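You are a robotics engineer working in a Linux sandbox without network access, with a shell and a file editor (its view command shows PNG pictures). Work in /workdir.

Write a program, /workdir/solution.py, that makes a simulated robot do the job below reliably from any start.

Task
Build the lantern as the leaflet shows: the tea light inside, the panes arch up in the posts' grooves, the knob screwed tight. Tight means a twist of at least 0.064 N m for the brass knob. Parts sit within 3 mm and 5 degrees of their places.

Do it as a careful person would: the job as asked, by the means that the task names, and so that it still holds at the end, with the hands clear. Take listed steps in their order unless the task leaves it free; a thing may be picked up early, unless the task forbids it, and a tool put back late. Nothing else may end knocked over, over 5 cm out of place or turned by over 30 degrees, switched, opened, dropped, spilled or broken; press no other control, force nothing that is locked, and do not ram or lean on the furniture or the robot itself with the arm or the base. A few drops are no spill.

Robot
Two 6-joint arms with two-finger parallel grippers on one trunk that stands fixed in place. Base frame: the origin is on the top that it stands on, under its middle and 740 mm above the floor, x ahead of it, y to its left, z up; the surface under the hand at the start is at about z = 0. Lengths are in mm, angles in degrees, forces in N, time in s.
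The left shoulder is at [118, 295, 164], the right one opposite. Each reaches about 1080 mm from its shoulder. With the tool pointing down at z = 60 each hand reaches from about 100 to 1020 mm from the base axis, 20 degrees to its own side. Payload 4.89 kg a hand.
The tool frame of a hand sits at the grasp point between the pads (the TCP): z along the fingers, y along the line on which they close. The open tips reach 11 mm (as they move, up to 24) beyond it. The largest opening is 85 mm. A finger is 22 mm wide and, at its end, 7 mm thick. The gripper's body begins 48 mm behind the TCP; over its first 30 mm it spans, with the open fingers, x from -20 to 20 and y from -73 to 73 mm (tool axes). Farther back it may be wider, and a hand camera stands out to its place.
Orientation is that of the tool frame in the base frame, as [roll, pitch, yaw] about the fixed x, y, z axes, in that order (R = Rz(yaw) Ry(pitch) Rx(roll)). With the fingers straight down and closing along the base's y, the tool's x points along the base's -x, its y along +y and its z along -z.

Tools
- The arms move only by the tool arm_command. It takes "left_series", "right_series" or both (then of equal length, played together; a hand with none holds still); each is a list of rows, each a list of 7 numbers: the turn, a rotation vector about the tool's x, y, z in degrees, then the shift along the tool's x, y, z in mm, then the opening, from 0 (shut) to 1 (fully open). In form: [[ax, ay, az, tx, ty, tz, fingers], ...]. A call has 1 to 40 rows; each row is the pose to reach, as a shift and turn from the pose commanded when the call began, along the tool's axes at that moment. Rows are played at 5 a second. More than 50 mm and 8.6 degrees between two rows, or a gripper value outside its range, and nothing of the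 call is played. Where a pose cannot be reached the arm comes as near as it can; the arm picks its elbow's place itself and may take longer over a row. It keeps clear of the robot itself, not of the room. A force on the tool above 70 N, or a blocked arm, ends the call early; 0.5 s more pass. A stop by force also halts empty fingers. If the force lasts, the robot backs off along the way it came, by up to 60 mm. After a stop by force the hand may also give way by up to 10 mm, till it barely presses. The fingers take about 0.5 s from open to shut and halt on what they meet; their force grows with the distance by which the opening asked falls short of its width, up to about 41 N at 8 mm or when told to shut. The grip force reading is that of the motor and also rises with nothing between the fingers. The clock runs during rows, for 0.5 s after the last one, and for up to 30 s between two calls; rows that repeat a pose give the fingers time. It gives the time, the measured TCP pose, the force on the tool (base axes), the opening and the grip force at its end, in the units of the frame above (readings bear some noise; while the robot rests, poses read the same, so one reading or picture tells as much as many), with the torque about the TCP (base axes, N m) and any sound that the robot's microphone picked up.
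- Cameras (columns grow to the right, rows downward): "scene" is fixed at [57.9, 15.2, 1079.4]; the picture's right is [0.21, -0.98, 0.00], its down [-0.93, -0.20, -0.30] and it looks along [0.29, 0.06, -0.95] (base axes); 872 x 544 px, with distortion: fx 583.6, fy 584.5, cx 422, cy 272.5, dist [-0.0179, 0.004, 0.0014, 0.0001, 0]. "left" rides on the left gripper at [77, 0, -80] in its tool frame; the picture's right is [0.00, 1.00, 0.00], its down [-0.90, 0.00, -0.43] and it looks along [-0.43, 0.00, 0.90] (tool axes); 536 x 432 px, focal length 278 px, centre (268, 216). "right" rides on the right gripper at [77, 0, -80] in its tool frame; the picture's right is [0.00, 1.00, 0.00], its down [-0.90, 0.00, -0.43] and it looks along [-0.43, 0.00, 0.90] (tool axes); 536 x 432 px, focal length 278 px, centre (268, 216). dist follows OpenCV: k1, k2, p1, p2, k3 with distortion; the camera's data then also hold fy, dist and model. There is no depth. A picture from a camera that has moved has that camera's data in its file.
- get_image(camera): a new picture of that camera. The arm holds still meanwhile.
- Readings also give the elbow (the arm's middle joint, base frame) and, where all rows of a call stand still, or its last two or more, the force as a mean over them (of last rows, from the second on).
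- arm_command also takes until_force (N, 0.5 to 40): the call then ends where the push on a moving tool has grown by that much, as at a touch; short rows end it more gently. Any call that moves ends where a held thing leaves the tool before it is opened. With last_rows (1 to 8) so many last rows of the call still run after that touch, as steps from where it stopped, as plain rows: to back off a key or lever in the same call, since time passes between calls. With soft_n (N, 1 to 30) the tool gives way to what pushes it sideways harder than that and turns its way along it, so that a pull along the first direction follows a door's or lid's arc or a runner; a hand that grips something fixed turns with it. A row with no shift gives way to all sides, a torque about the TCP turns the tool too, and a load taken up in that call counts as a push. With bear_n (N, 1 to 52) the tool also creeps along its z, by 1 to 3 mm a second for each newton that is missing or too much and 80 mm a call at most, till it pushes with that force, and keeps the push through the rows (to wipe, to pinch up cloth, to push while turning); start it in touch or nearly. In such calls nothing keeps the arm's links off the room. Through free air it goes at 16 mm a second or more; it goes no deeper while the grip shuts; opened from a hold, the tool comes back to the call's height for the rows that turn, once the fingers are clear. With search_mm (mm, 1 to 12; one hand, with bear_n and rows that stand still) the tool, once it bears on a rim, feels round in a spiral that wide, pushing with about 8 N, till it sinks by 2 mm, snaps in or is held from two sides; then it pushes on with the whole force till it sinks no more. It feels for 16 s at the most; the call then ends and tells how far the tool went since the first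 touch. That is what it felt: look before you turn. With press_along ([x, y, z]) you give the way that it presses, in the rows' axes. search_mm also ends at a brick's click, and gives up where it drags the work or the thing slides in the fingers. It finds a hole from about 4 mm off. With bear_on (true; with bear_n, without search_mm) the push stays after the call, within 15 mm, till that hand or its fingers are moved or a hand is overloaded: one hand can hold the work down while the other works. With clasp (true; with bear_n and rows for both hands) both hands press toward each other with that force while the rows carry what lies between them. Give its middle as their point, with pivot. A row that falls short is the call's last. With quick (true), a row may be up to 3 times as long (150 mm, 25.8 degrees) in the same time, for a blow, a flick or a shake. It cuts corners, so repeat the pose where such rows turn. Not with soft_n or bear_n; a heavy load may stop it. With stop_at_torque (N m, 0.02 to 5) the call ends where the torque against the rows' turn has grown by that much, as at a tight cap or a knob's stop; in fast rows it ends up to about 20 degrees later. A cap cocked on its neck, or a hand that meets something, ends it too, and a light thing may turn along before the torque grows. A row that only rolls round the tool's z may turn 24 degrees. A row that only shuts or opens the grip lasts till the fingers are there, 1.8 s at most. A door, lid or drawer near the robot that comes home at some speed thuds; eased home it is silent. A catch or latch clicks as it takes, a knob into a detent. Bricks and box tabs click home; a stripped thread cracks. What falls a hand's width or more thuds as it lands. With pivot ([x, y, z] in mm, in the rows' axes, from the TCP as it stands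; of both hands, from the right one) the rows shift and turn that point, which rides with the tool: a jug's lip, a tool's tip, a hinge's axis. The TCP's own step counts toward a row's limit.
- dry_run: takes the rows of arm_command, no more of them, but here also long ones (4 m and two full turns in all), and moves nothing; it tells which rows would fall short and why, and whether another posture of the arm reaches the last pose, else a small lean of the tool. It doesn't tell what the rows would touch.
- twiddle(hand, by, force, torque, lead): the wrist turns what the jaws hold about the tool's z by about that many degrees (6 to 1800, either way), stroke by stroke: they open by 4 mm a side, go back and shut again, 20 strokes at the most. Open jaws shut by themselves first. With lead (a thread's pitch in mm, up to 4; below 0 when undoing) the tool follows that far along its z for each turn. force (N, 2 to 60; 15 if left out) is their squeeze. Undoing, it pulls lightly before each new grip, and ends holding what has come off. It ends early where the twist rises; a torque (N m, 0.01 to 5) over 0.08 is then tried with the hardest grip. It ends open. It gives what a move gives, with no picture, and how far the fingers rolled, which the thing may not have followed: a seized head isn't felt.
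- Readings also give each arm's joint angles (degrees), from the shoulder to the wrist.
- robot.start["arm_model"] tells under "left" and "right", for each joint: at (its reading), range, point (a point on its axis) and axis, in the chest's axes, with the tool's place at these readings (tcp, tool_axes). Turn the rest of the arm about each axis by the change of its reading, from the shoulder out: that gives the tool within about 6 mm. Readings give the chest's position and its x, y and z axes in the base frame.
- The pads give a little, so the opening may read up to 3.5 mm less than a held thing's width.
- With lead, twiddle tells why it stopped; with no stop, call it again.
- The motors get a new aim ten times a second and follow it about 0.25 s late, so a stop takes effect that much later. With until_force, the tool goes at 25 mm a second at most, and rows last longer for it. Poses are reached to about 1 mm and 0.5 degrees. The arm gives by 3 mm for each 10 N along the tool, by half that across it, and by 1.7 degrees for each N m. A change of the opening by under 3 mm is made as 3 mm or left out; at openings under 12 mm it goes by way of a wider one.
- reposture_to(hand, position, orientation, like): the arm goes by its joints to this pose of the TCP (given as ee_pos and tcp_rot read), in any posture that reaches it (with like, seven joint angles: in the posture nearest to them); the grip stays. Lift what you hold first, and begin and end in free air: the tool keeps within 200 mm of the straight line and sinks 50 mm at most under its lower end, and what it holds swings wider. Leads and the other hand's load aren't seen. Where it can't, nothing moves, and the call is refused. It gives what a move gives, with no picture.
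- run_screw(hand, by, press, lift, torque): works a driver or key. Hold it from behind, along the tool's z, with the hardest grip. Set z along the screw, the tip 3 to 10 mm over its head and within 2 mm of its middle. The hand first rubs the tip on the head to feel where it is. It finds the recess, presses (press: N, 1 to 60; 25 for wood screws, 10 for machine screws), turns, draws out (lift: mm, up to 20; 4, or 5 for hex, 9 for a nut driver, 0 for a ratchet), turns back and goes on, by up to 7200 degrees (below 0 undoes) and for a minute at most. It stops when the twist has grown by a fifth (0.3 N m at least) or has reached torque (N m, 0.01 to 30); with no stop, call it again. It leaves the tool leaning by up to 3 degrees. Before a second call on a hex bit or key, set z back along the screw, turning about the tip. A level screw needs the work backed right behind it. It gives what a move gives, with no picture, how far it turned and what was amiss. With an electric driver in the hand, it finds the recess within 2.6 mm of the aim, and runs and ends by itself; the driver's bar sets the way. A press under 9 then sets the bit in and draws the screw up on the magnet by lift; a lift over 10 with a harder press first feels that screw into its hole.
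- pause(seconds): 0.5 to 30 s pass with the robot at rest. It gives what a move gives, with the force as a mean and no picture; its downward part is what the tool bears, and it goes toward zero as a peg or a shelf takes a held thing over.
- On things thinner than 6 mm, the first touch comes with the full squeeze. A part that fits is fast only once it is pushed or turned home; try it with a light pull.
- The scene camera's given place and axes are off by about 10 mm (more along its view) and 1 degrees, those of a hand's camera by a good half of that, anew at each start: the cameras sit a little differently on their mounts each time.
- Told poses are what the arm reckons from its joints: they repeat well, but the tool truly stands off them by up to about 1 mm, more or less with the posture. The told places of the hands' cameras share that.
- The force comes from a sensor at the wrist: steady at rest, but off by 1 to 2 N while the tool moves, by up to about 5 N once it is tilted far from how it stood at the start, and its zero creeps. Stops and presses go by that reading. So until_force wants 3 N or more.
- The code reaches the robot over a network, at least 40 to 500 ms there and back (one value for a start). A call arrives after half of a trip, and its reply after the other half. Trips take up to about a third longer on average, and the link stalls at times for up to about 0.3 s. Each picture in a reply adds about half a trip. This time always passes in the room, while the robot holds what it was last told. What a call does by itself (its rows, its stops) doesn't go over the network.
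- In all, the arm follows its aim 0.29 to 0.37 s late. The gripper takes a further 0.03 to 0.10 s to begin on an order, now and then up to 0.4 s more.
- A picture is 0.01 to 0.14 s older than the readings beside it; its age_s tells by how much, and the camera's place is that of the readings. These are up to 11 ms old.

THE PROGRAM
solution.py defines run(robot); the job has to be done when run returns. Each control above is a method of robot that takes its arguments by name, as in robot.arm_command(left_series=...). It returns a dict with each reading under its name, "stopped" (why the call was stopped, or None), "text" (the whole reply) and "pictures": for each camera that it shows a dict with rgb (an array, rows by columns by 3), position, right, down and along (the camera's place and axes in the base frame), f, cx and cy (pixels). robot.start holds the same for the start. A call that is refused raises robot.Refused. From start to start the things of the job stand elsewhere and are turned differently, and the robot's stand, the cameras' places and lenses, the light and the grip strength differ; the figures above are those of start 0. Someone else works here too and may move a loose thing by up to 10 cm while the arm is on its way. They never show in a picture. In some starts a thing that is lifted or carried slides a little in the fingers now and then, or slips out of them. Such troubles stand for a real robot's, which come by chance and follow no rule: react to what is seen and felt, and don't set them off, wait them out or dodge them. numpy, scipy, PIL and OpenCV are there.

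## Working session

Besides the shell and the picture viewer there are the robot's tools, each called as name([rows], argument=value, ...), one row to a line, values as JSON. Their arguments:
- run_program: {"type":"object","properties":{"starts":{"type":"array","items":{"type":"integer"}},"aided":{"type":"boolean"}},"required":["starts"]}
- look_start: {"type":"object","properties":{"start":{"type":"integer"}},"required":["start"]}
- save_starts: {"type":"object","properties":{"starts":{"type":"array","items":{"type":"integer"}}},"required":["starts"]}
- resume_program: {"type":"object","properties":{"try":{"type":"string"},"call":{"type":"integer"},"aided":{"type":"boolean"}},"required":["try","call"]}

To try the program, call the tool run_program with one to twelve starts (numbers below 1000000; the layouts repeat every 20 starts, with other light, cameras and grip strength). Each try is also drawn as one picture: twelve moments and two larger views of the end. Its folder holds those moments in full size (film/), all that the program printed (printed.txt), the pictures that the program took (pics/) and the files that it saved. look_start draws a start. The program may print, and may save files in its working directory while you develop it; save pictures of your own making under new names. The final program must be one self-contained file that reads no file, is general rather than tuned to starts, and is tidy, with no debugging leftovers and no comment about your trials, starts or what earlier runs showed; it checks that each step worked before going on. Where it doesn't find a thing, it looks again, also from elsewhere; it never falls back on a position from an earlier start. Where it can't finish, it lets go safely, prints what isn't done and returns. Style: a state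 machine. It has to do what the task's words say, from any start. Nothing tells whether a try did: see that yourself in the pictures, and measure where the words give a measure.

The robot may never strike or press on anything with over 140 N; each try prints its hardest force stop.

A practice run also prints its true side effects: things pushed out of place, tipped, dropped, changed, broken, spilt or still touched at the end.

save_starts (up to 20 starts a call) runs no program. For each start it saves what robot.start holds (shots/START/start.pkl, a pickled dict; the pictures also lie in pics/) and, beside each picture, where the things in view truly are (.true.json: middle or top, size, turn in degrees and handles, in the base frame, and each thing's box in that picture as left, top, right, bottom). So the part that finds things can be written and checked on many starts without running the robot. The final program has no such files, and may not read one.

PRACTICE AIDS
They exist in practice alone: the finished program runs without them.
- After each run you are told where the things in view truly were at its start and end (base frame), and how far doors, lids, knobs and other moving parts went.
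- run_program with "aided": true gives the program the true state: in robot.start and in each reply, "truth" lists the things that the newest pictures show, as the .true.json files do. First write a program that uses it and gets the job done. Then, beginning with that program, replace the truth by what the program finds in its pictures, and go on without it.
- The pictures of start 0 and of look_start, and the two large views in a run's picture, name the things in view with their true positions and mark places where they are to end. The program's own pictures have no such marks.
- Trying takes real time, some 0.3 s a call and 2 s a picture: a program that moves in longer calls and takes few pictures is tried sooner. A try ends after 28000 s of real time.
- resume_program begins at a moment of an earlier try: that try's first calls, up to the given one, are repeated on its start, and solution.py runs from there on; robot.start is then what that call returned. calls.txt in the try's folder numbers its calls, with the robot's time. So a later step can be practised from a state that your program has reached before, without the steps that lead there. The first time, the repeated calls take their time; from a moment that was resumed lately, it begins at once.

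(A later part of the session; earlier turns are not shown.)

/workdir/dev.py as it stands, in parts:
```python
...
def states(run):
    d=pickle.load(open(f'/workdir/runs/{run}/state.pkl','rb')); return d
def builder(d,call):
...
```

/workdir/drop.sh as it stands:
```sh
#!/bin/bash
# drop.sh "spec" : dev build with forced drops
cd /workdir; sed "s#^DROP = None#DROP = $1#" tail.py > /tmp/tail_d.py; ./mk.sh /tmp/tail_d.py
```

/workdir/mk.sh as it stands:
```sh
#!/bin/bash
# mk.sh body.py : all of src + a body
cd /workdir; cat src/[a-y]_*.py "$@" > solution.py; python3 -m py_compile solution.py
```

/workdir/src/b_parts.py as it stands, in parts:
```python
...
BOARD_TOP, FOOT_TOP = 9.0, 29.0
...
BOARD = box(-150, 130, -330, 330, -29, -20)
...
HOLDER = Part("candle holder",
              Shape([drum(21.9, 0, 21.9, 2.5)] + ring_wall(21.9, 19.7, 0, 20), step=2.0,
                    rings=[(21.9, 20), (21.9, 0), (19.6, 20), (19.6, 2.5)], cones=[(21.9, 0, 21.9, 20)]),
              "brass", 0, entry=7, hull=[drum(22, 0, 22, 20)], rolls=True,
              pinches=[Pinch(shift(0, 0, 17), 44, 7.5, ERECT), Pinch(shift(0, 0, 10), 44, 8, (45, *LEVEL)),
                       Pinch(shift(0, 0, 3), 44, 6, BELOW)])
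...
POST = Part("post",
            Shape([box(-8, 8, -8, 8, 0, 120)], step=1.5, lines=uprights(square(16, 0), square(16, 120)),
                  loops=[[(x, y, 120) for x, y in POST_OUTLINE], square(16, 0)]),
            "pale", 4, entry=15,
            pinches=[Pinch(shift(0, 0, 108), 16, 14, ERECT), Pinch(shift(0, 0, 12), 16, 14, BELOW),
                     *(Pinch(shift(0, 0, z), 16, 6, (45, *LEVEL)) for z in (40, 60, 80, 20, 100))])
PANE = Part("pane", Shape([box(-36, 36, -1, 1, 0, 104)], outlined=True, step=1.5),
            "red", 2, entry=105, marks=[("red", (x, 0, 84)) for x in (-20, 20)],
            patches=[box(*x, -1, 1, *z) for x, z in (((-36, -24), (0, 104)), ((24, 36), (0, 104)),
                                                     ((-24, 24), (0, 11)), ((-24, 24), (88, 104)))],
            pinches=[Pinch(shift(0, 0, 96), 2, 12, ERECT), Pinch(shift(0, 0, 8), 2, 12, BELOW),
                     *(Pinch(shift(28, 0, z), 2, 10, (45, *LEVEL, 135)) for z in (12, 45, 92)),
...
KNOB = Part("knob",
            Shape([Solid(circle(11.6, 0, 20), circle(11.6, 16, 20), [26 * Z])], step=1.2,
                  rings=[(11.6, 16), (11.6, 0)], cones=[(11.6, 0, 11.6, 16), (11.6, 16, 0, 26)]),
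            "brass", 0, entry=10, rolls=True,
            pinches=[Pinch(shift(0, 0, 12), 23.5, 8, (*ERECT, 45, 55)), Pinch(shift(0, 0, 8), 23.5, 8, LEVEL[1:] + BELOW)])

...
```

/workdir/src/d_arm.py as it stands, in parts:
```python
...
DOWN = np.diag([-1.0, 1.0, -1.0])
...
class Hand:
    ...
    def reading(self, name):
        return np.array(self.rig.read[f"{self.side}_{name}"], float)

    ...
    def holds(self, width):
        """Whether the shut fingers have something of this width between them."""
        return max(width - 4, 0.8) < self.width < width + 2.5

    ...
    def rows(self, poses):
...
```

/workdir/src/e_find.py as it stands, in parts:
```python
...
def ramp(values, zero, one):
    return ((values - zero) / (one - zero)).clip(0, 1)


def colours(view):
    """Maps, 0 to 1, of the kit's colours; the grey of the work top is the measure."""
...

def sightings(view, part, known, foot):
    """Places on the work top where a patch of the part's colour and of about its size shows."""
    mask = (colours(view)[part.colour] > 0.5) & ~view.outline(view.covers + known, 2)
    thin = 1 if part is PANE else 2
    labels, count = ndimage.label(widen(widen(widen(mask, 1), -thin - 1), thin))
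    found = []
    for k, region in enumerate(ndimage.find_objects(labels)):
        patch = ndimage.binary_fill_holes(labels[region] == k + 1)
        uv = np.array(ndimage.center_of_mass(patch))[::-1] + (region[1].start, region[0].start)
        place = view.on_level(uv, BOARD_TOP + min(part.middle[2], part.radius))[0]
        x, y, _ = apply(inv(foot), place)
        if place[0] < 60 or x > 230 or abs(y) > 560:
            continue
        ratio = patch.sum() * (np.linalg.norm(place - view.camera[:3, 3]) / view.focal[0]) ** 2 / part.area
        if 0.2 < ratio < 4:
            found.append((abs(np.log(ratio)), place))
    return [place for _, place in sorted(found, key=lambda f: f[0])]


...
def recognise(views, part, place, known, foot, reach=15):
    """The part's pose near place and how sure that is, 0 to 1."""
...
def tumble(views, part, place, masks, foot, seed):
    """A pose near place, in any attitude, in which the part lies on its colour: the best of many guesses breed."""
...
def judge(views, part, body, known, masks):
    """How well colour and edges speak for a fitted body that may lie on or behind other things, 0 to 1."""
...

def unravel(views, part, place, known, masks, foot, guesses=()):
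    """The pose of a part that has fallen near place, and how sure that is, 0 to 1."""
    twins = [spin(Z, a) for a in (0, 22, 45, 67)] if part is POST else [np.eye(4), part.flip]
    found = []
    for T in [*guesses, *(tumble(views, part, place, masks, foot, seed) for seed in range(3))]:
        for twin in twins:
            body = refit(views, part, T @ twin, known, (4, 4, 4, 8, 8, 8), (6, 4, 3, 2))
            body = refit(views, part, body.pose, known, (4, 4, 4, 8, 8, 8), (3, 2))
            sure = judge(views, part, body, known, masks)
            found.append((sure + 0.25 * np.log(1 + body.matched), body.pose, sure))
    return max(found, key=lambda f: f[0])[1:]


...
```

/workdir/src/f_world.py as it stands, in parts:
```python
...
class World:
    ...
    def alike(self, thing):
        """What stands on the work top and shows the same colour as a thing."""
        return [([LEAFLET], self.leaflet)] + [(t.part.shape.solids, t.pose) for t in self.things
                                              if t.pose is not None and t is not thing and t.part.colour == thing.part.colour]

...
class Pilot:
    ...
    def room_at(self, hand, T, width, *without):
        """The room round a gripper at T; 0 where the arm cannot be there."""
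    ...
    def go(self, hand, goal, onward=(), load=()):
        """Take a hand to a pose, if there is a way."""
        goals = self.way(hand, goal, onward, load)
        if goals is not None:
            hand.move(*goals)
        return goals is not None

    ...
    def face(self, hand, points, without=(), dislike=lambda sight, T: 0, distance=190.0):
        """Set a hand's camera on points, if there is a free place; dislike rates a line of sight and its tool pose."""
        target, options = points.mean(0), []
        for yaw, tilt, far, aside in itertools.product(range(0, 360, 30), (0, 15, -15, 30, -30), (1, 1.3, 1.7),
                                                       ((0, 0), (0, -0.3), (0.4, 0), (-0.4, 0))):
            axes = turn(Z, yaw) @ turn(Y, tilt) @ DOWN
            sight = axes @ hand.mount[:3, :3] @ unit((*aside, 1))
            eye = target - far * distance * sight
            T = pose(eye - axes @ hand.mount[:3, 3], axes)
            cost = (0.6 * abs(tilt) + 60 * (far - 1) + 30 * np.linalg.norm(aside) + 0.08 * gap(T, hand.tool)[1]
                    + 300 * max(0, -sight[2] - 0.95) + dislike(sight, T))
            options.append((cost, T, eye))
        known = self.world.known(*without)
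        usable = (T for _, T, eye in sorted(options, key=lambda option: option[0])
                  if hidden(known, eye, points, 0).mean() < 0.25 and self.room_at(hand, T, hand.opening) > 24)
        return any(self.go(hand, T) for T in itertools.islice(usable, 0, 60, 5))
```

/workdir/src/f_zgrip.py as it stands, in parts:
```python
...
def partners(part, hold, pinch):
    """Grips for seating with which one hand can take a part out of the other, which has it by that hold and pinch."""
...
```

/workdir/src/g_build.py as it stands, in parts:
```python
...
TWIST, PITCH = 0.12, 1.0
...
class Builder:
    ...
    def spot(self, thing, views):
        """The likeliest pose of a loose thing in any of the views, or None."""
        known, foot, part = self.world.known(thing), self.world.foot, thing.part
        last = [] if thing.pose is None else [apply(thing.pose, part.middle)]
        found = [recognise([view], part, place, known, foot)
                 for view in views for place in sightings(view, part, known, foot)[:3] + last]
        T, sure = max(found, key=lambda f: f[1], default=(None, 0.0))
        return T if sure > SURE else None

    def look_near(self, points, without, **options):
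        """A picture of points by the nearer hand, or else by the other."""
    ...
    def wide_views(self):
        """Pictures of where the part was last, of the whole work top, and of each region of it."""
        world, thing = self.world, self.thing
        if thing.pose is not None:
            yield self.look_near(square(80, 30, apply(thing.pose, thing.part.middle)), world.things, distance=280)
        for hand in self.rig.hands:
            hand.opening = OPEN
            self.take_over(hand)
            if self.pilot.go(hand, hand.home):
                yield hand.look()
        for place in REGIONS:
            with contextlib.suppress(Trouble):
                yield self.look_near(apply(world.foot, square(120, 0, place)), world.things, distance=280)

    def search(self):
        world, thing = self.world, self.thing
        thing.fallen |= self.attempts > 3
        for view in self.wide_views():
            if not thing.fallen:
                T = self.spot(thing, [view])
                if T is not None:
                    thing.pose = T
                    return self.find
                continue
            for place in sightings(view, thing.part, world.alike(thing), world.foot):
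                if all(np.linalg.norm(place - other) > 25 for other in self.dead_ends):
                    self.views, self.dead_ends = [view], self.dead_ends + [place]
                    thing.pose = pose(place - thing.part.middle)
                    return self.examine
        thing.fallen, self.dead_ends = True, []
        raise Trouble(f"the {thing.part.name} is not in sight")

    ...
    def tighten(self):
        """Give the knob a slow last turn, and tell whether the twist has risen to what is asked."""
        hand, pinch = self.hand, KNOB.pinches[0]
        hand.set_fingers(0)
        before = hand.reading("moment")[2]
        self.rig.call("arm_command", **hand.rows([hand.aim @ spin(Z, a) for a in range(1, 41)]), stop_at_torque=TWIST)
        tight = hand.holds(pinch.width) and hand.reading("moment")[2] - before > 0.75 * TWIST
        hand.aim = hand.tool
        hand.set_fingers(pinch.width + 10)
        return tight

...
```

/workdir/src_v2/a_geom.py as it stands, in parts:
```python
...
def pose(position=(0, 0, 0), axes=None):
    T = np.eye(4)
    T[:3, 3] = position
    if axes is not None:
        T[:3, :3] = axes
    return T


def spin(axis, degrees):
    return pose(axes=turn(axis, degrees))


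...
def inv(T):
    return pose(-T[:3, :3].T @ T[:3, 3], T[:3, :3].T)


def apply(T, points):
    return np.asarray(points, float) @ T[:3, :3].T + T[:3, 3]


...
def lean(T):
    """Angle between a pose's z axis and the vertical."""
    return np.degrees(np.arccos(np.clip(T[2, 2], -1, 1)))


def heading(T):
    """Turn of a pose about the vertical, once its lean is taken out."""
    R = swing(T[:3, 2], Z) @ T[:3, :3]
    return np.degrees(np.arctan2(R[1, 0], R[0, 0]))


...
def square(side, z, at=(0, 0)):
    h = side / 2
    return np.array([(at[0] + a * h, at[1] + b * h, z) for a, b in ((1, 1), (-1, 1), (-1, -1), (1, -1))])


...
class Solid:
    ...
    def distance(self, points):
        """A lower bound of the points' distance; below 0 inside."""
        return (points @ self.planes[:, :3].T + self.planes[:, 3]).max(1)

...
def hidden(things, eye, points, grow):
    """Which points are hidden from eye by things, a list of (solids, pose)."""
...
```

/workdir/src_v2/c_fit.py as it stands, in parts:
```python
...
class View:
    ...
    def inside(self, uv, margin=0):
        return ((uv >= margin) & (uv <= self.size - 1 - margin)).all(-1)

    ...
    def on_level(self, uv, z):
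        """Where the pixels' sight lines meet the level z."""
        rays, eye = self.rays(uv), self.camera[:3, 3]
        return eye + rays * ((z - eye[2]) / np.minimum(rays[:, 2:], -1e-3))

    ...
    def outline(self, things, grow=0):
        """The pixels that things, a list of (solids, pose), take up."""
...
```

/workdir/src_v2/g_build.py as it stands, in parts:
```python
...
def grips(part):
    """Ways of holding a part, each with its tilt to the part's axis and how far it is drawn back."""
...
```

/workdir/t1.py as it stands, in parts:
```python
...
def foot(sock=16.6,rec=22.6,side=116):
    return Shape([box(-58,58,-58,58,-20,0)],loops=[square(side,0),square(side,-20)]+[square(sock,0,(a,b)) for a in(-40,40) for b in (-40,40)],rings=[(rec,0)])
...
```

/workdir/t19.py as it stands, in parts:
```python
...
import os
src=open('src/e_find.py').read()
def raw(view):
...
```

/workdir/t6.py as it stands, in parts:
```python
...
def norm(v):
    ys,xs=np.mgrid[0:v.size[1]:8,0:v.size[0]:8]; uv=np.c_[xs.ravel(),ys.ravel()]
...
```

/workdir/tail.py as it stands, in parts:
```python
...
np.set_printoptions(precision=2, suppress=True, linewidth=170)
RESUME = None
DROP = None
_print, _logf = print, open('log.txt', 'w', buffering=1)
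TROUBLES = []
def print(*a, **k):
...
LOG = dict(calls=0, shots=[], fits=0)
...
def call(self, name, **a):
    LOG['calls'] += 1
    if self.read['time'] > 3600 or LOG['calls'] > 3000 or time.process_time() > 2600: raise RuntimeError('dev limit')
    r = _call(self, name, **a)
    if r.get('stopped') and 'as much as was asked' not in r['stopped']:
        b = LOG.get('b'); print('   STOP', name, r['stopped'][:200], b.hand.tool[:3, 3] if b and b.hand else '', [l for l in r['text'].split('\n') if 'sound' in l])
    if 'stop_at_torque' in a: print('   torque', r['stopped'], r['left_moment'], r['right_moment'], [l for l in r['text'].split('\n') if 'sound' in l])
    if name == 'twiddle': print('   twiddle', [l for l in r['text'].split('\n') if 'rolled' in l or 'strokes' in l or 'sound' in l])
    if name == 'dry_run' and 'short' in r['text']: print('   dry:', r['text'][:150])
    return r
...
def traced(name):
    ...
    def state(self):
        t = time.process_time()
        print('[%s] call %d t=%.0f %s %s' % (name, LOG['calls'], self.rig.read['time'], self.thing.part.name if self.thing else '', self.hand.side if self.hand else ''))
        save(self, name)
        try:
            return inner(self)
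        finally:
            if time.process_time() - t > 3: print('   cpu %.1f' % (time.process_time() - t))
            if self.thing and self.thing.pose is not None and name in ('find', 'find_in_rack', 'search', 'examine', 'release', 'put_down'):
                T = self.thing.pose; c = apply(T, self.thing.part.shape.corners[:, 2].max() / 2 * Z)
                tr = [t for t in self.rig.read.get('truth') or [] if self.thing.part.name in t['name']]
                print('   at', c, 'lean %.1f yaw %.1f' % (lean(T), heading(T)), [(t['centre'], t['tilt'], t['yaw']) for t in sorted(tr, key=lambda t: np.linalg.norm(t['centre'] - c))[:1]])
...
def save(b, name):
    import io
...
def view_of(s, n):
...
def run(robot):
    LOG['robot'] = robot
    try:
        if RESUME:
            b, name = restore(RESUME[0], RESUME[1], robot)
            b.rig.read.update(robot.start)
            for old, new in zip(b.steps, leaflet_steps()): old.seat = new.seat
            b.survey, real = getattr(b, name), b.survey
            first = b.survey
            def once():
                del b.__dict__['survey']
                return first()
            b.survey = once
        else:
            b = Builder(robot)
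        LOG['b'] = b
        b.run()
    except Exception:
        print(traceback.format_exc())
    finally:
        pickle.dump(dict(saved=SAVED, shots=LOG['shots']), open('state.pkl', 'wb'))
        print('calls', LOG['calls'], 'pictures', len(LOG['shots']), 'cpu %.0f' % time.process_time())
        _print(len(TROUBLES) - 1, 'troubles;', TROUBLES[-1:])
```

```bash
cd /workdir && for s in 1 3 6; do echo "== $s"; grep -vE "fit |true-held|dry:|twiddle|torque" runs/018_start$s/log.txt | awk '/does not get tight/{p=1} p' | cut -c1-130 | grep -E "examine|trouble|approach|resume|   at|cpu" | head -32; done; grep -vE "fit |true-held|dry:|twiddle|torque" runs/018_start6/log.txt | awk '/^DROP post/{p=1} /^\[insert\]/{p=0} p' | cut -c1-150; tail -1 runs/018_start*/log.txt
```

```text
== 1
trouble: the knob does not get tight
   at [385.15  54.99 198.6 ] lean 0.1 yaw 0.6 [([385.0, 55.0, 193.0], 0, -91.0)]
   at [438.58 -60.88  20.6 ] lean 0.0 yaw 0.0 [([385.0, 55.0, 193.0], 0, -91.0)]
[examine] call 583 t=1165 knob left
   cpu 14.3
   at [385.16  54.74 193.49] lean 4.1 yaw 92.3 [([385.0, 55.0, 193.0], 0, -91.0)]
[resume_screwing] call 597 t=1194 knob left
trouble: the knob does not get tight
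   at [385.35  54.8  194.11] lean 4.2 yaw 92.4 [([385.0, 56.0, 193.0], 0, -92.0)]
   at [438.51 -58.75  20.6 ] lean 0.0 yaw 0.0 [([385.0, 56.0, 193.0], 0, -92.0)]
[examine] call 671 t=1413 knob left
   cpu 6.8
   at [386.71  53.75 191.29] lean 1.4 yaw 1.1 [([385.0, 56.0, 193.0], 0, -92.0)]
trouble: no hand can look for the knob
   at [386.71  53.75 191.29] lean 1.4 yaw 1.1 [([385.0, 56.0, 193.0], 0, -92.0)]
   at [386.71  53.75 191.29] lean 1.4 yaw 1.1 [([385.0, 56.0, 193.0], 0, -92.0)]
trouble: the knob is not in sight
   at [386.71  53.75 191.29] lean 1.4 yaw 1.1 [([385.0, 56.0, 193.0], 0, -92.0)]
   at [438.2  -59.09  20.6 ] lean 0.0 yaw 0.0 [([385.0, 56.0, 193.0], 0, -92.0)]
[examine] call 731 t=1485 knob left
   cpu 15.4
   at [385.16  55.57 193.43] lean 1.0 yaw -2.5 [([385.0, 56.0, 193.0], 0, -92.0)]
[resume_screwing] call 745 t=1514 knob left
trouble: the knob does not get tight
   at [385.45  55.17 194.26] lean 1.1 yaw -2.6 [([385.0, 55.0, 193.0], 0, -92.0)]
   at [439.7  -60.69  20.6 ] lean 0.0 yaw 0.0 [([385.0, 55.0, 193.0], 0, -92.0)]
[examine] call 819 t=1737 knob left
   cpu 13.1
   at [385.71  55.21 183.6 ] lean 178.7 yaw -65.6 [([385.0, 55.0, 193.0], 0, -92.0)]
[approach] call 833 t=1765 knob left
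   cpu 13.1
trouble: no place to put the knob down
== 3
trouble: the knob does not get tight
   at [384.96 -93.53 199.04] lean 0.5 yaw -0.3 [([385.0, -95.0, 193.0], 0, -79.0)]
   at [435.87   1.85  20.6 ] lean 0.0 yaw 0.0 [([385.0, -95.0, 193.0], 0, -79.0)]
[examine] call 572 t=1128 knob right
   cpu 14.1
   at [384.9  -94.38 183.02] lean 178.6 yaw -76.6 [([385.0, -95.0, 193.0], 0, -79.0)]
[approach] call 586 t=1155 knob right
   cpu 13.0
trouble: the right arm cannot reach [395. -86. 208.]
   at [385.   -94.16 183.26] lean 179.0 yaw 28.6 [([385.0, -95.0, 193.0], 0, -79.0)]
   at [435.61   1.91  20.6 ] lean 0.0 yaw 0.0 [([385.0, -95.0, 193.0], 0, -79.0)]
[examine] call 605 t=1199 knob right
   cpu 11.2
   at [385.28 -94.79 182.26] lean 178.4 yaw 15.3 [([385.0, -95.0, 193.0], 0, -79.0)]
trouble: no hand can look for the knob
   at [385.28 -94.79 182.26] lean 178.4 yaw 15.3 [([385.0, -95.0, 193.0], 0, -79.0)]
   at [ 451.83 -278.25   20.6 ] lean 0.0 yaw 0.0 [([385.0, -95.0, 193.0], 0, -79.0)]
[examine] call 649 t=1258 knob right
   cpu 4.0
   at [ 469.43 -342.6    34.29] lean 125.7 yaw 167.6 [([385.0, -95.0, 193.0], 0, -79.0)]
   at [ 469.43 -342.6    34.29] lean 125.7 yaw 167.6 [([385.0, -95.0, 193.0], 0, -79.0)]
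trouble: the knob is not in sight
   at [ 469.43 -342.6    34.29] lean 125.7 yaw 167.6 [([385.0, -95.0, 193.0], 0, -79.0)]
   at [436.23   3.09  20.6 ] lean 0.0 yaw 0.0 [([385.0, -95.0, 193.0], 0, -79.0)]
[examine] call 709 t=1323 knob right
   cpu 13.7
   at [384.8  -94.4  183.01] lean 178.8 yaw -82.9 [([385.0, -95.0, 193.0], 0, -79.0)]
[approach] call 723 t=1350 knob right
   cpu 14.0
trouble: stopped in row 9 (right hand): the held thing left the tool; the commanded pose is now the measured one
   at [ 314.13 -295.2    22.  ] lean 0.0 yaw 0.0 [([288.0, -266.0, 70.0], 0, 79.0)]
   at [ 307.7  -273.31   20.6 ] lean 0.0 yaw 0.0 [([288.0, -266.0, 70.0], 0, 79.0)]
== 6
trouble: the knob does not get tight
   at [285.56 -94.46 199.17] lean 0.0 yaw -0.0 [([286.0, -95.0, 193.0], 0, -32.0)]
   at [286.36   0.89  20.6 ] lean 0.0 yaw 0.0 [([286.0, -95.0, 193.0], 0, -32.0)]
[examine] call 594 t=1281 knob right
   cpu 5.9
   at [285.37 -93.41 190.58] lean 8.2 yaw -2.1 [([286.0, -95.0, 193.0], 0, -32.0)]
trouble: no hand can look for the knob
   at [285.37 -93.41 190.58] lean 8.2 yaw -2.1 [([286.0, -95.0, 193.0], 0, -32.0)]
   at [285.37 -93.41 190.58] lean 8.2 yaw -2.1 [([286.0, -95.0, 193.0], 0, -32.0)]
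trouble: the knob is not in sight
   at [285.37 -93.41 190.58] lean 8.2 yaw -2.1 [([286.0, -95.0, 193.0], 0, -32.0)]
   at [286.38   1.52  20.6 ] lean 0.0 yaw 0.0 [([286.0, -95.0, 193.0], 0, -32.0)]
[examine] call 659 t=1374 knob right
   cpu 14.5
   at [285.27 -94.24 182.86] lean 179.1 yaw 57.0 [([286.0, -95.0, 193.0], 0, -32.0)]
[approach] call 672 t=1400 knob right
   cpu 13.8
trouble: the knob is not where it was
   at [285.27 -94.24 182.86] lean 179.1 yaw 57.0 [([286.0, -95.0, 193.0], 0, -32.0)]
   at [286.48   0.66  20.6 ] lean 0.0 yaw 0.0 [([286.0, -95.0, 193.0], 0, -32.0)]
[examine] call 689 t=1439 knob right
   cpu 6.3
   at [285.39 -93.15 189.5 ] lean 8.0 yaw -4.6 [([286.0, -95.0, 193.0], 0, -32.0)]
trouble: no hand can look for the knob
   at [285.39 -93.15 189.5 ] lean 8.0 yaw -4.6 [([286.0, -95.0, 193.0], 0, -32.0)]
   at [295.61 127.04  20.6 ] lean 0.0 yaw 0.0 [([286.0, -95.0, 193.0], 0, -32.0)]
[examine] call 736 t=1508 knob left
   cpu 4.5
   at [265.63 124.39  27.22] lean 165.2 yaw -147.4 [([286.0, -95.0, 193.0], 0, -32.0)]
   at [261.86 106.19  20.6 ] lean 0.0 yaw 0.0 [([286.0, -95.0, 193.0], 0, -32.0)]
[examine] call 745 t=1521 knob left
   cpu 4.4
DROP post 10 of 18 at [300.5   10.4  253.95]
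trouble: forced drop
[recover] call 274 t=502 post left
[find] call 276 t=505 post left
   at [300.5  10.4  69. ] lean 0.0 yaw 0.0 [([299.0, 11.0, 69.0], 0, -96.0)]
[find_in_rack] call 276 t=505 post left
   at [300.5  10.4  69. ] lean 0.0 yaw 0.0 [([299.0, 11.0, 69.0], 0, -96.0)]
[search] call 279 t=507 post left
   at [347.88  13.05  20.31] lean 0.0 yaw 0.0 [([299.0, 11.0, 69.0], 0, -96.0)]
[examine] call 282 t=510 post left
   cpu 19.6
   at [299.44  11.3   69.16] lean 0.3 yaw 85.5 [([299.0, 11.0, 69.0], 0, -96.0)]
[approach] call 292 t=538 post left
[grasp] call 294 t=548 post left
[carry] call 298 t=555 post lefttail: option used in invalid context -- 1
```

```bash
cd /workdir && python3 - <<'E'
def sub(f,a,b,n=1):
    s=open(f).read(); assert s.count(a)>=1,(f,a); open(f,'w').write(s.replace(a,b,n))
e='src/e_find.py'; w='src/f_world.py'; g='src/g_build.py'
sub(e,'''def sightings(view, part, known, foot):
    """Places on the work top where a patch of the part's colour and of about its size shows."""
    mask = (colours(view)[part.colour] > 0.5) & ~view.outline(view.covers + known, 2)
''','''def gaps(points, known, foot):
    """How far each point keeps from the ground and from the known things; below 0 inside."""
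    return np.min([points[:, 2], BOARD.distance(apply(inv(foot), points))]
                  + [solid.distance(apply(inv(T), points)) for solids, T in known for solid in solids], 0)


def sightings(view, part, known, masks, foot):
    """Places where a patch of the part's colour and of about its size shows, outside the masks."""
    mask = (colours(view)[part.colour] > 0.5) & ~view.outline(view.covers + masks, 2)
''')
sub(e,'''        place = view.on_level(uv, BOARD_TOP + min(part.middle[2], part.radius))[0]
        x, y, _ = apply(inv(foot), place)
        if place[0] < 60 or x > 230 or abs(y) > 560:
            continue
''','''        sight = np.linspace(view.camera[:3, 3], view.on_level(uv, -1)[0], 200)
        behind = sight[np.argmax(gaps(sight, known, foot) < 0)]
        place = view.on_level(uv, behind[2] + min(part.middle[2], part.radius))[0]
        x, y, _ = apply(inv(foot), place)
        if place[0] < 60 or x > 230 or abs(y) > 560:
            continue
''')
sub(e,'''def unravel(views''','''def oddness(part, T, known, foot):
    """How unlikely a pose is for a part at rest, 0 to 1: it sinks into things, or nothing bears its middle."""
    points = apply(T, part.points)
    room = gaps(points, known, foot)
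    sunk = -(gaps(points, [], foot) if part in (POST, PANE, HOLDER) else room).min()
    if room.min() > 3:
        return 1.0
    contacts = cv2.convexHull(points[room <= 3, :2].astype(np.float32))
    overhang = -cv2.pointPolygonTest(contacts, tuple(apply(T, part.middle)[:2]), True)
    return max(ramp(sunk, 3, 8), ramp(np.float64(overhang), 0, 6))


def unravel(views''')
sub(e,'''    found = []
    for T in [*guesses, *(tumble(views, part, place, masks, foot, seed) for seed in range(3))]:
''','''    guesses = [*guesses, *(tumble(views, part, place, masks, foot, seed) for seed in range(3))]
    if part not in (POST, PANE):
        guesses.append(recognise(views, part, apply(guesses[-1], part.middle), masks, foot, 9)[0])
    found = []
    for T in guesses:
''')
sub(e,'''            sure = judge(views, part, body, known, masks)
''','''            sure = judge(views, part, body, known, masks) - 0.2 * oddness(part, body.pose, known, foot)
''')
sub(w,'''        usable = (T for _, T, eye in sorted(options, key=lambda option: option[0])
                  if hidden(known, eye, points, 0).mean() < 0.25 and self.room_at(hand, T, hand.opening) > 24)
        return any(self.go(hand, T) for T in itertools.islice(usable, 0, 60, 5))
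''','''        exposed = gaps(points, known, self.world.foot) > 0
        usable = (T for most in (0.25, 0.7) for _, T, eye in sorted(options, key=lambda option: option[0])
                  if hidden(known, eye, points[exposed], 0).sum() <= most * exposed.sum()
                  and self.room_at(hand, T, hand.opening) > 24)
        return any(self.go(hand, T) for T in itertools.islice(usable, 0, 60, 5))
''')
sub(g,"sightings(view, part, known, foot)[:3]","sightings(view, part, known, known, foot)[:3]")
sub(g,"sightings(view, thing.part, world.alike(thing), world.foot)","sightings(view, thing.part, world.known(thing), world.alike(thing), world.foot)")
sub(g,'''        if thing.pose is not None:
            yield self.look_near(square(80, 30, apply(thing.pose, thing.part.middle)), world.things, distance=280)
''','''        if thing.pose is not None:
            with contextlib.suppress(Trouble):
                yield self.look_near(apply(thing.pose, thing.part.middle) + square(80, 25), [thing], distance=280)
''')
sub(g,'''        before = hand.reading("moment")[2]
        self.rig.call("arm_command", **hand.rows([hand.aim @ spin(Z, a) for a in range(1, 41)]), stop_at_torque=TWIST)
        tight = hand.holds(pinch.width) and hand.reading("moment")[2] - before > 0.75 * TWIST
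''','''        rows = hand.rows([hand.aim @ spin(Z, a) for a in range(1, 41)])
        stopped = self.rig.call("arm_command", **rows, stop_at_torque=TWIST)["stopped"] or ""
        tight = "torque grew" in stopped and hand.holds(pinch.width)
''')
t=open('tail.py').read()
t=t.replace("or time.process_time() > 2600:","or time.process_time() > 700 or time.time() - T0 > 1300:")
t=t.replace("RESUME = None\n","RESUME = None\nT0 = time.time()\n",1)
t=t.replace("""        save(self, name)
""","""        save(self, name)
        if name == 'choose' and DROP and DROP[2] and LOG.get('drops') == set(): print('the lantern is cut short'); return None
""")
t=t.replace("print('calls', LOG['calls'], 'pictures', len(LOG['shots']), 'cpu %.0f' % time.process_time())","print('calls', LOG['calls'], 'pictures', len(LOG['shots']), 'cpu %.0f real %.0f' % (time.process_time(), time.time() - T0))")
open('tail.py','w').write(t)
E
cat > t27.py <<'E'
# replay every examine offline
from dev import *
for run in sys.argv[1:]:
  d=states(run); calls=sorted(d['saved']); done=0
  for call,nxt in zip(calls,calls[1:]):
    if d['saved'][call][0]!='examine': continue
    b=builder(d,call); n0,n1=d['saved'][call][2],d['saved'][nxt][2]
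    if n1-n0<3: continue
    done+=1
    if done>5: break
    views=b.views+[b.view_of(n) for n in range(n0,n0+3)]; th=b.thing; part=th.part; w=b.world
    known,masks,seat=w.known(th),w.alike(th),w.foot@b.step.seat
    pl=sightings(views[0],part,known,masks,w.foot); place=min(pl,key=lambda p:np.linalg.norm((p-apply(th.pose,part.middle))[:2]))
    t=time.time(); g=[seat]; o=[]
    for k in (2,3,4):
        T,sure=unravel(views[:k],part,place,known,masks,w.foot,g); place=apply(T,part.middle); g=[T]
        c=apply(T,part.shape.corners[:,2].max()/2*Z)
        tr_=min([t for v in views for t in v.truth if part.name in t['name']],key=lambda t:np.linalg.norm(t['centre']-c))
        o.append('sure %.2f odd %.1f err %.1f lean %.0f/%d'%(sure,oddness(part,T,known,w.foot),np.linalg.norm(tr_['centre']-c),lean(T),tr_['tilt']))
    print(run,call,part.name,' | '.join(o),'t %.0f'%(time.time()-t),flush=True)
E
(timeout 550 python3 t27.py 018_start1 018_start3 016_start5 > /tmp/a.txt 2>&1 &); timeout 550 python3 t27.py 018_start6 018_start4; sleep 5; cat /tmp/a.txt
```

```text
018_start6 73 candle holder sure 0.97 odd 0.0 err 1.2 lean 2/0 | sure 0.96 odd 0.0 err 0.9 lean 0/0 | sure 0.93 odd 0.0 err 1.0 lean 0/0 t 18
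018_start6 146 tea light sure 0.94 odd 0.0 err 1.1 lean 0/0 | sure 0.93 odd 0.0 err 1.1 lean 0/0 | sure 0.93 odd 0.0 err 1.3 lean 0/0 t 17
018_start6 282 post sure 0.86 odd 0.0 err 0.6 lean 0/0 | sure 0.90 odd 0.0 err 0.3 lean 0/0 | sure 0.90 odd 0.0 err 0.5 lean 0/0 t 15
018_start6 659 knob sure 0.95 odd 0.0 err 1.0 lean 3/0 | sure 0.91 odd 0.0 err 1.1 lean 1/0 | sure 0.91 odd 0.0 err 1.1 lean 1/0 t 15
018_start4 75 candle holder sure 0.97 odd 0.0 err 0.8 lean 1/0 | sure 0.97 odd 0.0 err 0.8 lean 0/0 | sure 0.96 odd 0.0 err 0.8 lean 0/0 t 17
018_start4 95 candle holder sure 0.97 odd 0.0 err 0.9 lean 1/0 | sure 0.97 odd 0.0 err 0.6 lean 0/0 | sure 0.92 odd 0.0 err 0.6 lean 0/0 t 17
018_start4 165 tea light sure 0.93 odd 0.0 err 0.7 lean 2/0 | sure 0.94 odd 0.0 err 1.1 lean 0/0 | sure 0.92 odd 0.0 err 1.3 lean 1/0 t 18
018_start4 608 knob sure 0.95 odd 0.0 err 0.6 lean 1/0 | sure 0.97 odd 0.0 err 0.9 lean 1/0 | sure 0.95 odd 0.0 err 0.9 lean 2/0 t 18
018_start4 696 knob sure 0.98 odd 0.0 err 0.8 lean 1/0 | sure 0.99 odd 0.0 err 1.2 lean 0/0 | sure 0.92 odd 0.0 err 0.9 lean 2/0 t 18
018_start1 71 candle holder sure 0.84 odd 0.0 err 2.1 lean 2/0 | sure 0.84 odd 0.0 err 0.2 lean 4/0 | sure 0.84 odd 0.0 err 0.8 lean 1/0 t 18
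018_start1 125 tea light sure 0.89 odd 0.0 err 0.5 lean 2/0 | sure 0.89 odd 0.0 err 0.7 lean 0/0 | sure 0.88 odd 0.0 err 0.7 lean 0/0 t 17
018_start1 260 post sure 0.90 odd 0.3 err 0.8 lean 168/12 | sure 0.87 odd 0.2 err 0.9 lean 168/12 | sure 0.84 odd 0.2 err 0.7 lean 168/12 t 15
018_start1 583 knob sure 0.94 odd 0.0 err 1.6 lean 3/0 | sure 0.84 odd 0.0 err 1.7 lean 1/0 | sure 0.86 odd 0.0 err 0.6 lean 4/0 t 16
018_start1 731 knob sure 0.91 odd 0.0 err 1.3 lean 4/0 | sure 0.91 odd 0.0 err 1.7 lean 2/0 | sure 0.91 odd 0.0 err 0.6 lean 1/0 t 15
018_start3 71 candle holder sure 0.95 odd 0.0 err 0.8 lean 0/0 | sure 0.96 odd 0.0 err 0.4 lean 0/0 | sure 0.94 odd 0.0 err 0.5 lean 0/0 t 17
018_start3 126 tea light sure 0.95 odd 0.0 err 1.1 lean 1/0 | sure 0.95 odd 0.0 err 1.0 lean 1/0 | sure 0.94 odd 0.0 err 1.1 lean 1/0 t 19
018_start3 243 post sure 0.94 odd 0.0 err 2.1 lean 171/8 | sure 0.94 odd 0.0 err 0.8 lean 172/8 | sure 0.92 odd 0.0 err 0.9 lean 172/8 t 16
018_start3 572 knob sure 0.92 odd 0.0 err 0.5 lean 2/0 | sure 0.93 odd 0.0 err 0.7 lean 1/0 | sure 0.91 odd 0.0 err 0.7 lean 1/0 t 17
```

```bash
cd /workdir && grep -B8 -A3 "fingers met" runs/018_start4/log.txt | cut -c1-220; sed -i 's/time.time() - T0 > 1300/time.time() - T0 > 2700/; s/^DROP = None/DROP = None\nATTEMPTS = 10/' tail.py; grep -h "^calls" runs/016*/log.txt runs/018*/log.txt; python3 - <<'E'
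from dev import *
for g in grips(KNOB):
    if abs(heading(g.pose@pose(axes=DOWN)))<1 or g.slant>170:
        print(g.kind, len(list(partners(KNOB,inv(g.pose),g.pinch))),end='; ')
E
./drop.sh "([[6,7,8,9],[10],[11],[12]],0,True)"
```

```text
   at [295.23 -71.42  19.  ] lean 0.0 yaw 0.0 [([295.0, -71.0, 19.0], 0, 108.0)]
[search] call 70 t=108 candle holder left
   at [297.71 -71.29  19.  ] lean 0.0 yaw 0.0 [([295.0, -71.0, 19.0], 0, 108.0)]
[examine] call 75 t=115 candle holder right
   cpu 14.5
   at [295.58 -71.57  19.11] lean 0.4 yaw 37.2 [([295.0, -71.0, 19.0], 0, 108.0)]
[approach] call 85 t=141 candle holder right
[grasp] call 87 t=150 candle holder right
trouble: the fingers met something on the way to the candle holder
[recover] call 89 t=152 candle holder right
[find] call 92 t=156 candle holder right
   at [295.82 -71.71  18.69] lean 0.4 yaw 37.2 [([295.0, -71.0, 19.0], 0, 108.0)]
calls 465 pictures 128 cpu 91
calls 453 pictures 126 cpu 80
calls 530 pictures 140 cpu 119
calls 702 pictures 184 cpu 170
calls 859 pictures 175 cpu 240
calls 306 pictures 73 cpu 67
calls 991 pictures 209 cpu 271
calls 1226 pictures 195 cpu 254
calls 873 pictures 216 cpu 248
calls 163 pictures 37 cpu 74
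(0, 0, -55.0) 0; (0, 0, -45.0) 0; (0, 0, -32.0) 0; (0, 0, -24.0) 0; (0, 0, -16.0) 0; (0, 0, -8.0) 0; (0, 0, 0.0) 0; (0, 0, 8.0) 0; (0, 0, 16.0) 0; (0, 0, 24.0) 0; (0, 0, 32.0) 0; (0, 0, 45.0) 0; (0, 0, 55.0) 0; (1, 0, -180.0) 2; (1, 0, -180.0) 2; (1, 0, -180.0) 2; (1, 0, -180.0) 2; (1, 0, -180.0) 2; (1, 0, -180.0) 2; (1, 0, -180.0) 2; (1, 0, -180.0) 2; (1, 0, -180.0) 2; (1, 0, -180.0) 2; (1, 0, -180.0) 2; (1, 0, -180.0) 2; (1, 0, -180.0) 2; (1, 0, -180.0) 2; (1, 0, -180.0) 2; (1, 0, -180.0) 2; (1, 0, -180.0) 2; (1, 0, -180.0) 2; (1, 0, -180.0) 2; (1, 0, -180.0) 2; (1, 0, -180.0) 2; (1, 0, -180.0) 2; (1, 0, -180.0) 2; (1, 0, -180.0) 2; (1, 0, -164.0) 0; (1, 0, -148.0) 0; (1, 0, -135.0) 0; (1, 0, -125.0) 0; (1, 0, -110.0) 0; (1, 0, -100.0) 0; (1, 0, -90.0) 0; (1, 0, -80.0) 0; (1, 0, -70.0) 0; (1, 0, 70.0) 0; (1, 0, 80.0) 0; (1, 0, 90.0) 0; (1, 0, 100.0) 0; (1, 0, 110.0) 0; (1, 0, 125.0) 0; (1, 0, 135.0) 0; (1, 0, 148.0) 0; (1, 0, 164.0) 0; 
```

```bash
cd /workdir && sed -i 's/LEVEL\[1:\] + BELOW)\])/LEVEL[1:] + BELOW[:3])])/' src/b_parts.py && grep -n "BELOW\[:3\]" src/b_parts.py; ./drop.sh "([[6,7],[10],[11],[12]],0,True)"
```

```text
114:            pinches=[Pinch(shift(0, 0, 12), 23.5, 8, (*ERECT, 45, 55)), Pinch(shift(0, 0, 8), 23.5, 8, LEVEL[1:] + BELOW[:3])])
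```

run_program(starts=[8,9,10,11,12,13], aided=true)

```text
start 8: the program ran to its end; ended at 839 s after 477 calls; force stops 0; side effects: lantern frame is still touched; picture: runs/019_start8/film.png
truly, at the start (base frame, mm): brass candle holder middle [206.0, 310.0, 10.0], turned -157.0 degrees; battery tea light middle [259.0, 227.0, 36.0], turned -159.0 degrees; grooved post middle [375.0, 305.0, 69.0], turned -90.0 degrees; grooved post middle [445.0, 305.0, 69.0], turned 0.0 degrees; grooved post middle [375.0, 235.0, 69.0], turned 0.0 degrees; grooved post middle [445.0, 235.0, 69.0], turned 180.0 degrees; stamped acetate pane middle [448.0, -110.0, 61.0], turned -90.0 degrees; stamped acetate pane middle [378.0, -110.0, 61.0], turned -90.0 degrees; stamped acetate pane middle [448.0, -220.0, 61.0], turned -90.0 degrees; stamped acetate pane middle [378.0, -220.0, 61.0], turned -90.0 degrees; square lantern frame middle [237.0, -87.0, 16.0], turned 126.0 degrees; lantern roof middle [528.0, -222.0, 36.0], turned -2.0 degrees; brass knob middle [286.0, 94.0, 22.0], turned 33.0 degrees; lantern leaflet middle [641.0, 134.0, 133.0], turned -92.0 degrees; lantern foot middle [385.0, 55.0, 19.0], turned -90.0 degrees; lantern board middle [375.0, 55.0, 14.0], turned -90.0 degrees
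truly, at the end (base frame, mm): brass candle holder middle [385.0, 55.0, 32.0], turned -8.0 degrees; battery tea light middle [386.0, 55.0, 52.0], turned -69.0 degrees; grooved post middle [425.0, 15.0, 74.0], turned -90.0 degrees; grooved post middle [345.0, 95.0, 74.0], turned 90.0 degrees; grooved post middle [345.0, 15.0, 74.0], turned -180.0 degrees; grooved post middle [425.0, 95.0, 74.0], turned 1.0 degrees; stamped acetate pane middle [346.0, 54.0, 81.0], turned -90.0 degrees; stamped acetate pane middle [385.0, 94.0, 81.0], turned -180.0 degrees; stamped acetate pane middle [425.0, 55.0, 81.0], turned 90.0 degrees; stamped acetate pane middle [385.0, 15.0, 81.0], turned -180.0 degrees; square lantern frame middle [381.0, 1.0, 310.0], turned 0.0 degrees; lantern roof middle [528.0, -222.0, 36.0], turned -1.0 degrees; brass knob middle [286.0, 94.0, 22.0], turned 33.0 degrees; lantern foot middle [385.0, 55.0, 19.0], turned -90.0 degrees; lantern board middle [375.0, 55.0, 14.0], turned -90.0 degrees; lantern leaflet middle [641.0, 134.0, 133.0], turned -92.0 degrees
6 troubles; ['not done: frame, roof, knob']

start 9: the program ran to its end; ended at 1137 s after 583 calls; force stops 0; side effects: none; picture: runs/019_start9/film.png
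truly, at the start (base frame, mm): brass candle holder middle [178.0, 73.0, 17.0], turned 58.0 degrees; battery tea light middle [442.0, 282.0, 36.0], turned -176.0 degrees; grooved post middle [325.0, 255.0, 69.0], turned -90.0 degrees; grooved post middle [395.0, 255.0, 69.0], turned 0.0 degrees; grooved post middle [325.0, 185.0, 69.0], turned 0.0 degrees; grooved post middle [395.0, 185.0, 69.0], turned 180.0 degrees; stamped acetate pane middle [398.0, -160.0, 61.0], turned -90.0 degrees; stamped acetate pane middle [328.0, -160.0, 61.0], turned -90.0 degrees; stamped acetate pane middle [398.0, -270.0, 61.0], turned -90.0 degrees; stamped acetate pane middle [328.0, -270.0, 61.0], turned -90.0 degrees; square lantern frame middle [169.0, -53.0, 14.0], turned 106.0 degrees; lantern roof middle [242.0, -272.0, 38.0], turned -90.0 degrees; brass knob middle [211.0, 152.0, 22.0], turned 1.0 degrees; lantern leaflet middle [581.0, 27.0, 133.0], turned -89.0 degrees; lantern foot middle [335.0, 5.0, 19.0], turned -90.0 degrees; lantern board middle [325.0, 5.0, 14.0], turned -90.0 degrees
truly, at the end (base frame, mm): brass candle holder middle [336.0, 5.0, 32.0], turned 115.0 degrees; battery tea light middle [336.0, 5.0, 52.0], turned -116.0 degrees; grooved post middle [375.0, -35.0, 74.0], turned -90.0 degrees; grooved post middle [295.0, 45.0, 74.0], turned 89.0 degrees; grooved post middle [295.0, -35.0, 74.0], turned 180.0 degrees; grooved post middle [375.0, 45.0, 74.0], turned -1.0 degrees; stamped acetate pane middle [295.0, 6.0, 81.0], turned -91.0 degrees; stamped acetate pane middle [336.0, 45.0, 81.0], turned 179.0 degrees; stamped acetate pane middle [375.0, 5.0, 81.0], turned -91.0 degrees; stamped acetate pane middle [335.0, -35.0, 81.0], turned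 179.0 degrees; square lantern frame middle [335.0, 5.0, 132.0], turned -2.0 degrees; lantern roof middle [335.0, 5.0, 161.0], turned -93.0 degrees; brass knob middle [335.0, 5.0, 193.0], turned 29.0 degrees; lantern foot middle [335.0, 5.0, 19.0], turned -90.0 degrees; lantern board middle [325.0, 5.0, 14.0], turned -90.0 degrees; lantern leaflet middle [581.0, 27.0, 133.0], turned -89.0 degrees
4 troubles; ['the lantern is cut short']

start 10: the program ran to its end; ended at 1222 s after 618 calls; force stops 0; side effects: none; picture: runs/019_start10/film.png
truly, at the start (base frame, mm): brass candle holder middle [234.0, 30.0, 19.0], turned -73.0 degrees; battery tea light middle [160.0, -84.0, 27.0], turned -3.0 degrees; grooved post middle [325.0, 255.0, 69.0], turned -90.0 degrees; grooved post middle [395.0, 255.0, 69.0], turned 0.0 degrees; grooved post middle [325.0, 185.0, 69.0], turned 0.0 degrees; grooved post middle [395.0, 185.0, 69.0], turned -180.0 degrees; stamped acetate pane middle [398.0, -160.0, 61.0], turned -90.0 degrees; stamped acetate pane middle [328.0, -160.0, 61.0], turned -90.0 degrees; stamped acetate pane middle [398.0, -270.0, 61.0], turned -90.0 degrees; stamped acetate pane middle [328.0, -270.0, 61.0], turned -90.0 degrees; square lantern frame middle [245.0, -140.0, 16.0], turned -90.0 degrees; lantern roof middle [242.0, -272.0, 38.0], turned -90.0 degrees; brass knob middle [451.0, 238.0, 22.0], turned 1.0 degrees; lantern leaflet middle [589.0, 9.0, 133.0], turned -92.0 degrees; lantern foot middle [335.0, 5.0, 19.0], turned -90.0 degrees; lantern board middle [325.0, 5.0, 14.0], turned -90.0 degrees
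truly, at the end (base frame, mm): brass candle holder middle [335.0, 5.0, 32.0], turned 46.0 degrees; battery tea light middle [335.0, 5.0, 52.0], turned -161.0 degrees; grooved post middle [375.0, -35.0, 74.0], turned -90.0 degrees; grooved post middle [295.0, 45.0, 74.0], turned 89.0 degrees; grooved post middle [295.0, -35.0, 74.0], turned 179.0 degrees; stamped acetate pane middle [295.0, 6.0, 81.0], turned 89.0 degrees; stamped acetate pane middle [334.0, -35.0, 81.0], turned 179.0 degrees; square lantern frame middle [335.0, 5.0, 132.0], turned 178.0 degrees; lantern roof middle [335.0, 5.0, 161.0], turned -3.0 degrees; brass knob middle [335.0, 5.0, 193.0], turned 104.0 degrees; lantern foot middle [335.0, 5.0, 19.0], turned -90.0 degrees; lantern board middle [325.0, 5.0, 14.0], turned -90.0 degrees; lantern leaflet middle [589.0, 9.0, 133.0], turned -92.0 degrees
7 troubles; ['the lantern is cut short']

start 11: the program ran to its end; ended at 717 s after 424 calls; force stops 0; side effects: lantern frame is still touched; picture: runs/019_start11/film.png
truly, at the start (base frame, mm): brass candle holder middle [251.0, 69.0, 19.0], turned 120.0 degrees; battery tea light middle [322.0, 190.0, 36.0], turned -129.0 degrees; grooved post middle [375.0, 205.0, 69.0], turned -90.0 degrees; grooved post middle [445.0, 205.0, 69.0], turned 0.0 degrees; grooved post middle [375.0, 135.0, 69.0], turned 0.0 degrees; grooved post middle [445.0, 135.0, 69.0], turned -180.0 degrees; stamped acetate pane middle [448.0, -210.0, 61.0], turned -90.0 degrees; stamped acetate pane middle [378.0, -210.0, 61.0], turned -90.0 degrees; stamped acetate pane middle [448.0, -320.0, 61.0], turned -90.0 degrees; stamped acetate pane middle [378.0, -320.0, 61.0], turned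 -90.0 degrees; square lantern frame middle [220.0, -137.0, 14.0], turned 70.0 degrees; lantern roof middle [292.0, -322.0, 38.0], turned -90.0 degrees; brass knob middle [239.0, -30.0, 22.0], turned -174.0 degrees; lantern leaflet middle [633.0, -43.0, 133.0], turned -90.0 degrees; lantern foot middle [385.0, -45.0, 19.0], turned -90.0 degrees; lantern board middle [375.0, -45.0, 14.0], turned -90.0 degrees
truly, at the end (base frame, mm): brass candle holder middle [386.0, -46.0, 32.0], turned 179.0 degrees; battery tea light middle [386.0, -46.0, 52.0], turned -159.0 degrees; grooved post middle [425.0, -85.0, 74.0], turned -90.0 degrees; grooved post middle [345.0, -5.0, 74.0], turned 90.0 degrees; grooved post middle [345.0, -85.0, 74.0], turned -180.0 degrees; grooved post middle [425.0, -5.0, 74.0], turned 0.0 degrees; stamped acetate pane middle [345.0, -45.0, 81.0], turned 90.0 degrees; stamped acetate pane middle [385.0, -5.0, 81.0], turned 180.0 degrees; stamped acetate pane middle [425.0, -45.0, 81.0], turned 90.0 degrees; stamped acetate pane middle [385.0, -85.0, 81.0], turned 0.0 degrees; square lantern frame middle [379.0, 1.0, 324.0], turned 0.0 degrees; lantern roof middle [292.0, -322.0, 38.0], turned -90.0 degrees; brass knob middle [239.0, -30.0, 22.0], turned -174.0 degrees; lantern foot middle [385.0, -45.0, 19.0], turned -90.0 degrees; lantern board middle [375.0, -45.0, 14.0], turned -90.0 degrees; lantern leaflet middle [633.0, -43.0, 133.0], turned -90.0 degrees
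5 troubles; ['not done: frame, roof, knob']

start 12: the program ran to its end; ended at 981 s after 558 calls; force stops 0; side effects: lantern knob is still touched; picture: runs/019_start12/film.png
truly, at the start (base frame, mm): brass candle holder middle [204.0, 316.0, 19.0], turned -151.0 degrees; battery tea light middle [168.0, 219.0, 31.0], turned -44.0 degrees; grooved post middle [325.0, 305.0, 69.0], turned -90.0 degrees; grooved post middle [395.0, 305.0, 69.0], turned 0.0 degrees; grooved post middle [325.0, 235.0, 69.0], turned 0.0 degrees; grooved post middle [395.0, 235.0, 69.0], turned -180.0 degrees; stamped acetate pane middle [398.0, -110.0, 61.0], turned -90.0 degrees; stamped acetate pane middle [328.0, -110.0, 61.0], turned -90.0 degrees; stamped acetate pane middle [398.0, -220.0, 61.0], turned -90.0 degrees; stamped acetate pane middle [328.0, -220.0, 61.0], turned -90.0 degrees; square lantern frame middle [174.0, 58.0, 15.0], turned 119.0 degrees; lantern roof middle [166.0, -114.0, 35.0], turned -99.0 degrees; brass knob middle [276.0, 248.0, 22.0], turned -147.0 degrees; lantern leaflet middle [592.0, 130.0, 133.0], turned -92.0 degrees; lantern foot middle [335.0, 55.0, 19.0], turned -90.0 degrees; lantern board middle [325.0, 55.0, 14.0], turned -90.0 degrees
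truly, at the end (base frame, mm): brass candle holder middle [335.0, 55.0, 32.0], turned -150.0 degrees; battery tea light middle [335.0, 55.0, 52.0], turned 138.0 degrees; grooved post middle [375.0, 15.0, 74.0], turned -90.0 degrees; grooved post middle [295.0, 95.0, 74.0], turned 90.0 degrees; grooved post middle [295.0, 15.0, 74.0], turned 180.0 degrees; grooved post middle [375.0, 95.0, 74.0], turned 0.0 degrees; stamped acetate pane middle [295.0, 55.0, 81.0], turned 90.0 degrees; stamped acetate pane middle [336.0, 95.0, 81.0], turned -180.0 degrees; stamped acetate pane middle [375.0, 55.0, 81.0], turned 90.0 degrees; stamped acetate pane middle [334.0, 15.0, 81.0], turned 180.0 degrees; square lantern frame middle [335.0, 55.0, 132.0], turned -90.0 degrees; lantern roof middle [335.0, 55.0, 161.0], turned -180.0 degrees; brass knob middle [332.0, 385.0, 402.0], turned 30.0 degrees
11 troubles; ['not done: knob']

start 13: the program ran to its end; ended at 467 s after 285 calls; force stops 0; side effects: none; picture: runs/019_start13/film.png
truly, at the start (base frame, mm): brass candle holder middle [142.0, 110.0, 19.0], turned -86.0 degrees; battery tea light middle [182.0, -12.0, 36.0], turned -127.0 degrees; grooved post middle [275.0, 205.0, 69.0], turned -90.0 degrees; grooved post middle [345.0, 205.0, 69.0], turned 0.0 degrees; grooved post middle [275.0, 135.0, 69.0], turned 0.0 degrees; grooved post middle [345.0, 135.0, 69.0], turned -180.0 degrees; stamped acetate pane middle [348.0, -210.0, 61.0], turned -90.0 degrees; stamped acetate pane middle [278.0, -210.0, 61.0], turned -90.0 degrees; stamped acetate pane middle [348.0, -320.0, 61.0], turned -90.0 degrees; stamped acetate pane middle [278.0, -320.0, 61.0], turned -90.0 degrees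; square lantern frame middle [131.0, -170.0, 16.0], turned 23.0 degrees; lantern roof middle [192.0, -322.0, 38.0], turned -90.0 degrees; brass knob middle [204.0, 210.0, 22.0], turned 60.0 degrees; lantern leaflet middle [537.0, -52.0, 133.0], turned -88.0 degrees; lantern foot middle [285.0, -45.0, 19.0], turned -90.0 degrees; lantern board middle [275.0, -45.0, 14.0], turned -90.0 degrees
truly, at the end (base frame, mm): brass candle holder middle [285.0, -45.0, 32.0], turned -26.0 degrees; battery tea light middle [285.0, -45.0, 52.0], turned 53.0 degrees; grooved post middle [325.0, -85.0, 74.0], turned -90.0 degrees; grooved post middle [245.0, -5.0, 74.0], turned 90.0 degrees; grooved post middle [245.0, -85.0, 74.0], turned -180.0 degrees; grooved post middle [325.0, -5.0, 74.0], turned 0.0 degrees; stamped acetate pane middle [353.0, -210.0, 61.0], turned -90.0 degrees; stamped acetate pane middle [316.0, -210.0, 62.0], turned -90.0 degrees; stamped acetate pane middle [348.0, -320.0, 61.0], turned -90.0 degrees; stamped acetate pane middle [278.0, -320.0, 61.0], turned -90.0 degrees; square lantern frame middle [131.0, -170.0, 16.0], turned 23.0 degrees; lantern roof middle [192.0, -322.0, 38.0], turned -90.0 degrees; brass knob middle [204.0, 210.0, 22.0], turned 60.0 degrees
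4 troubles; ['not done: pane, pane, pane, pane, frame, roof, knob']
```

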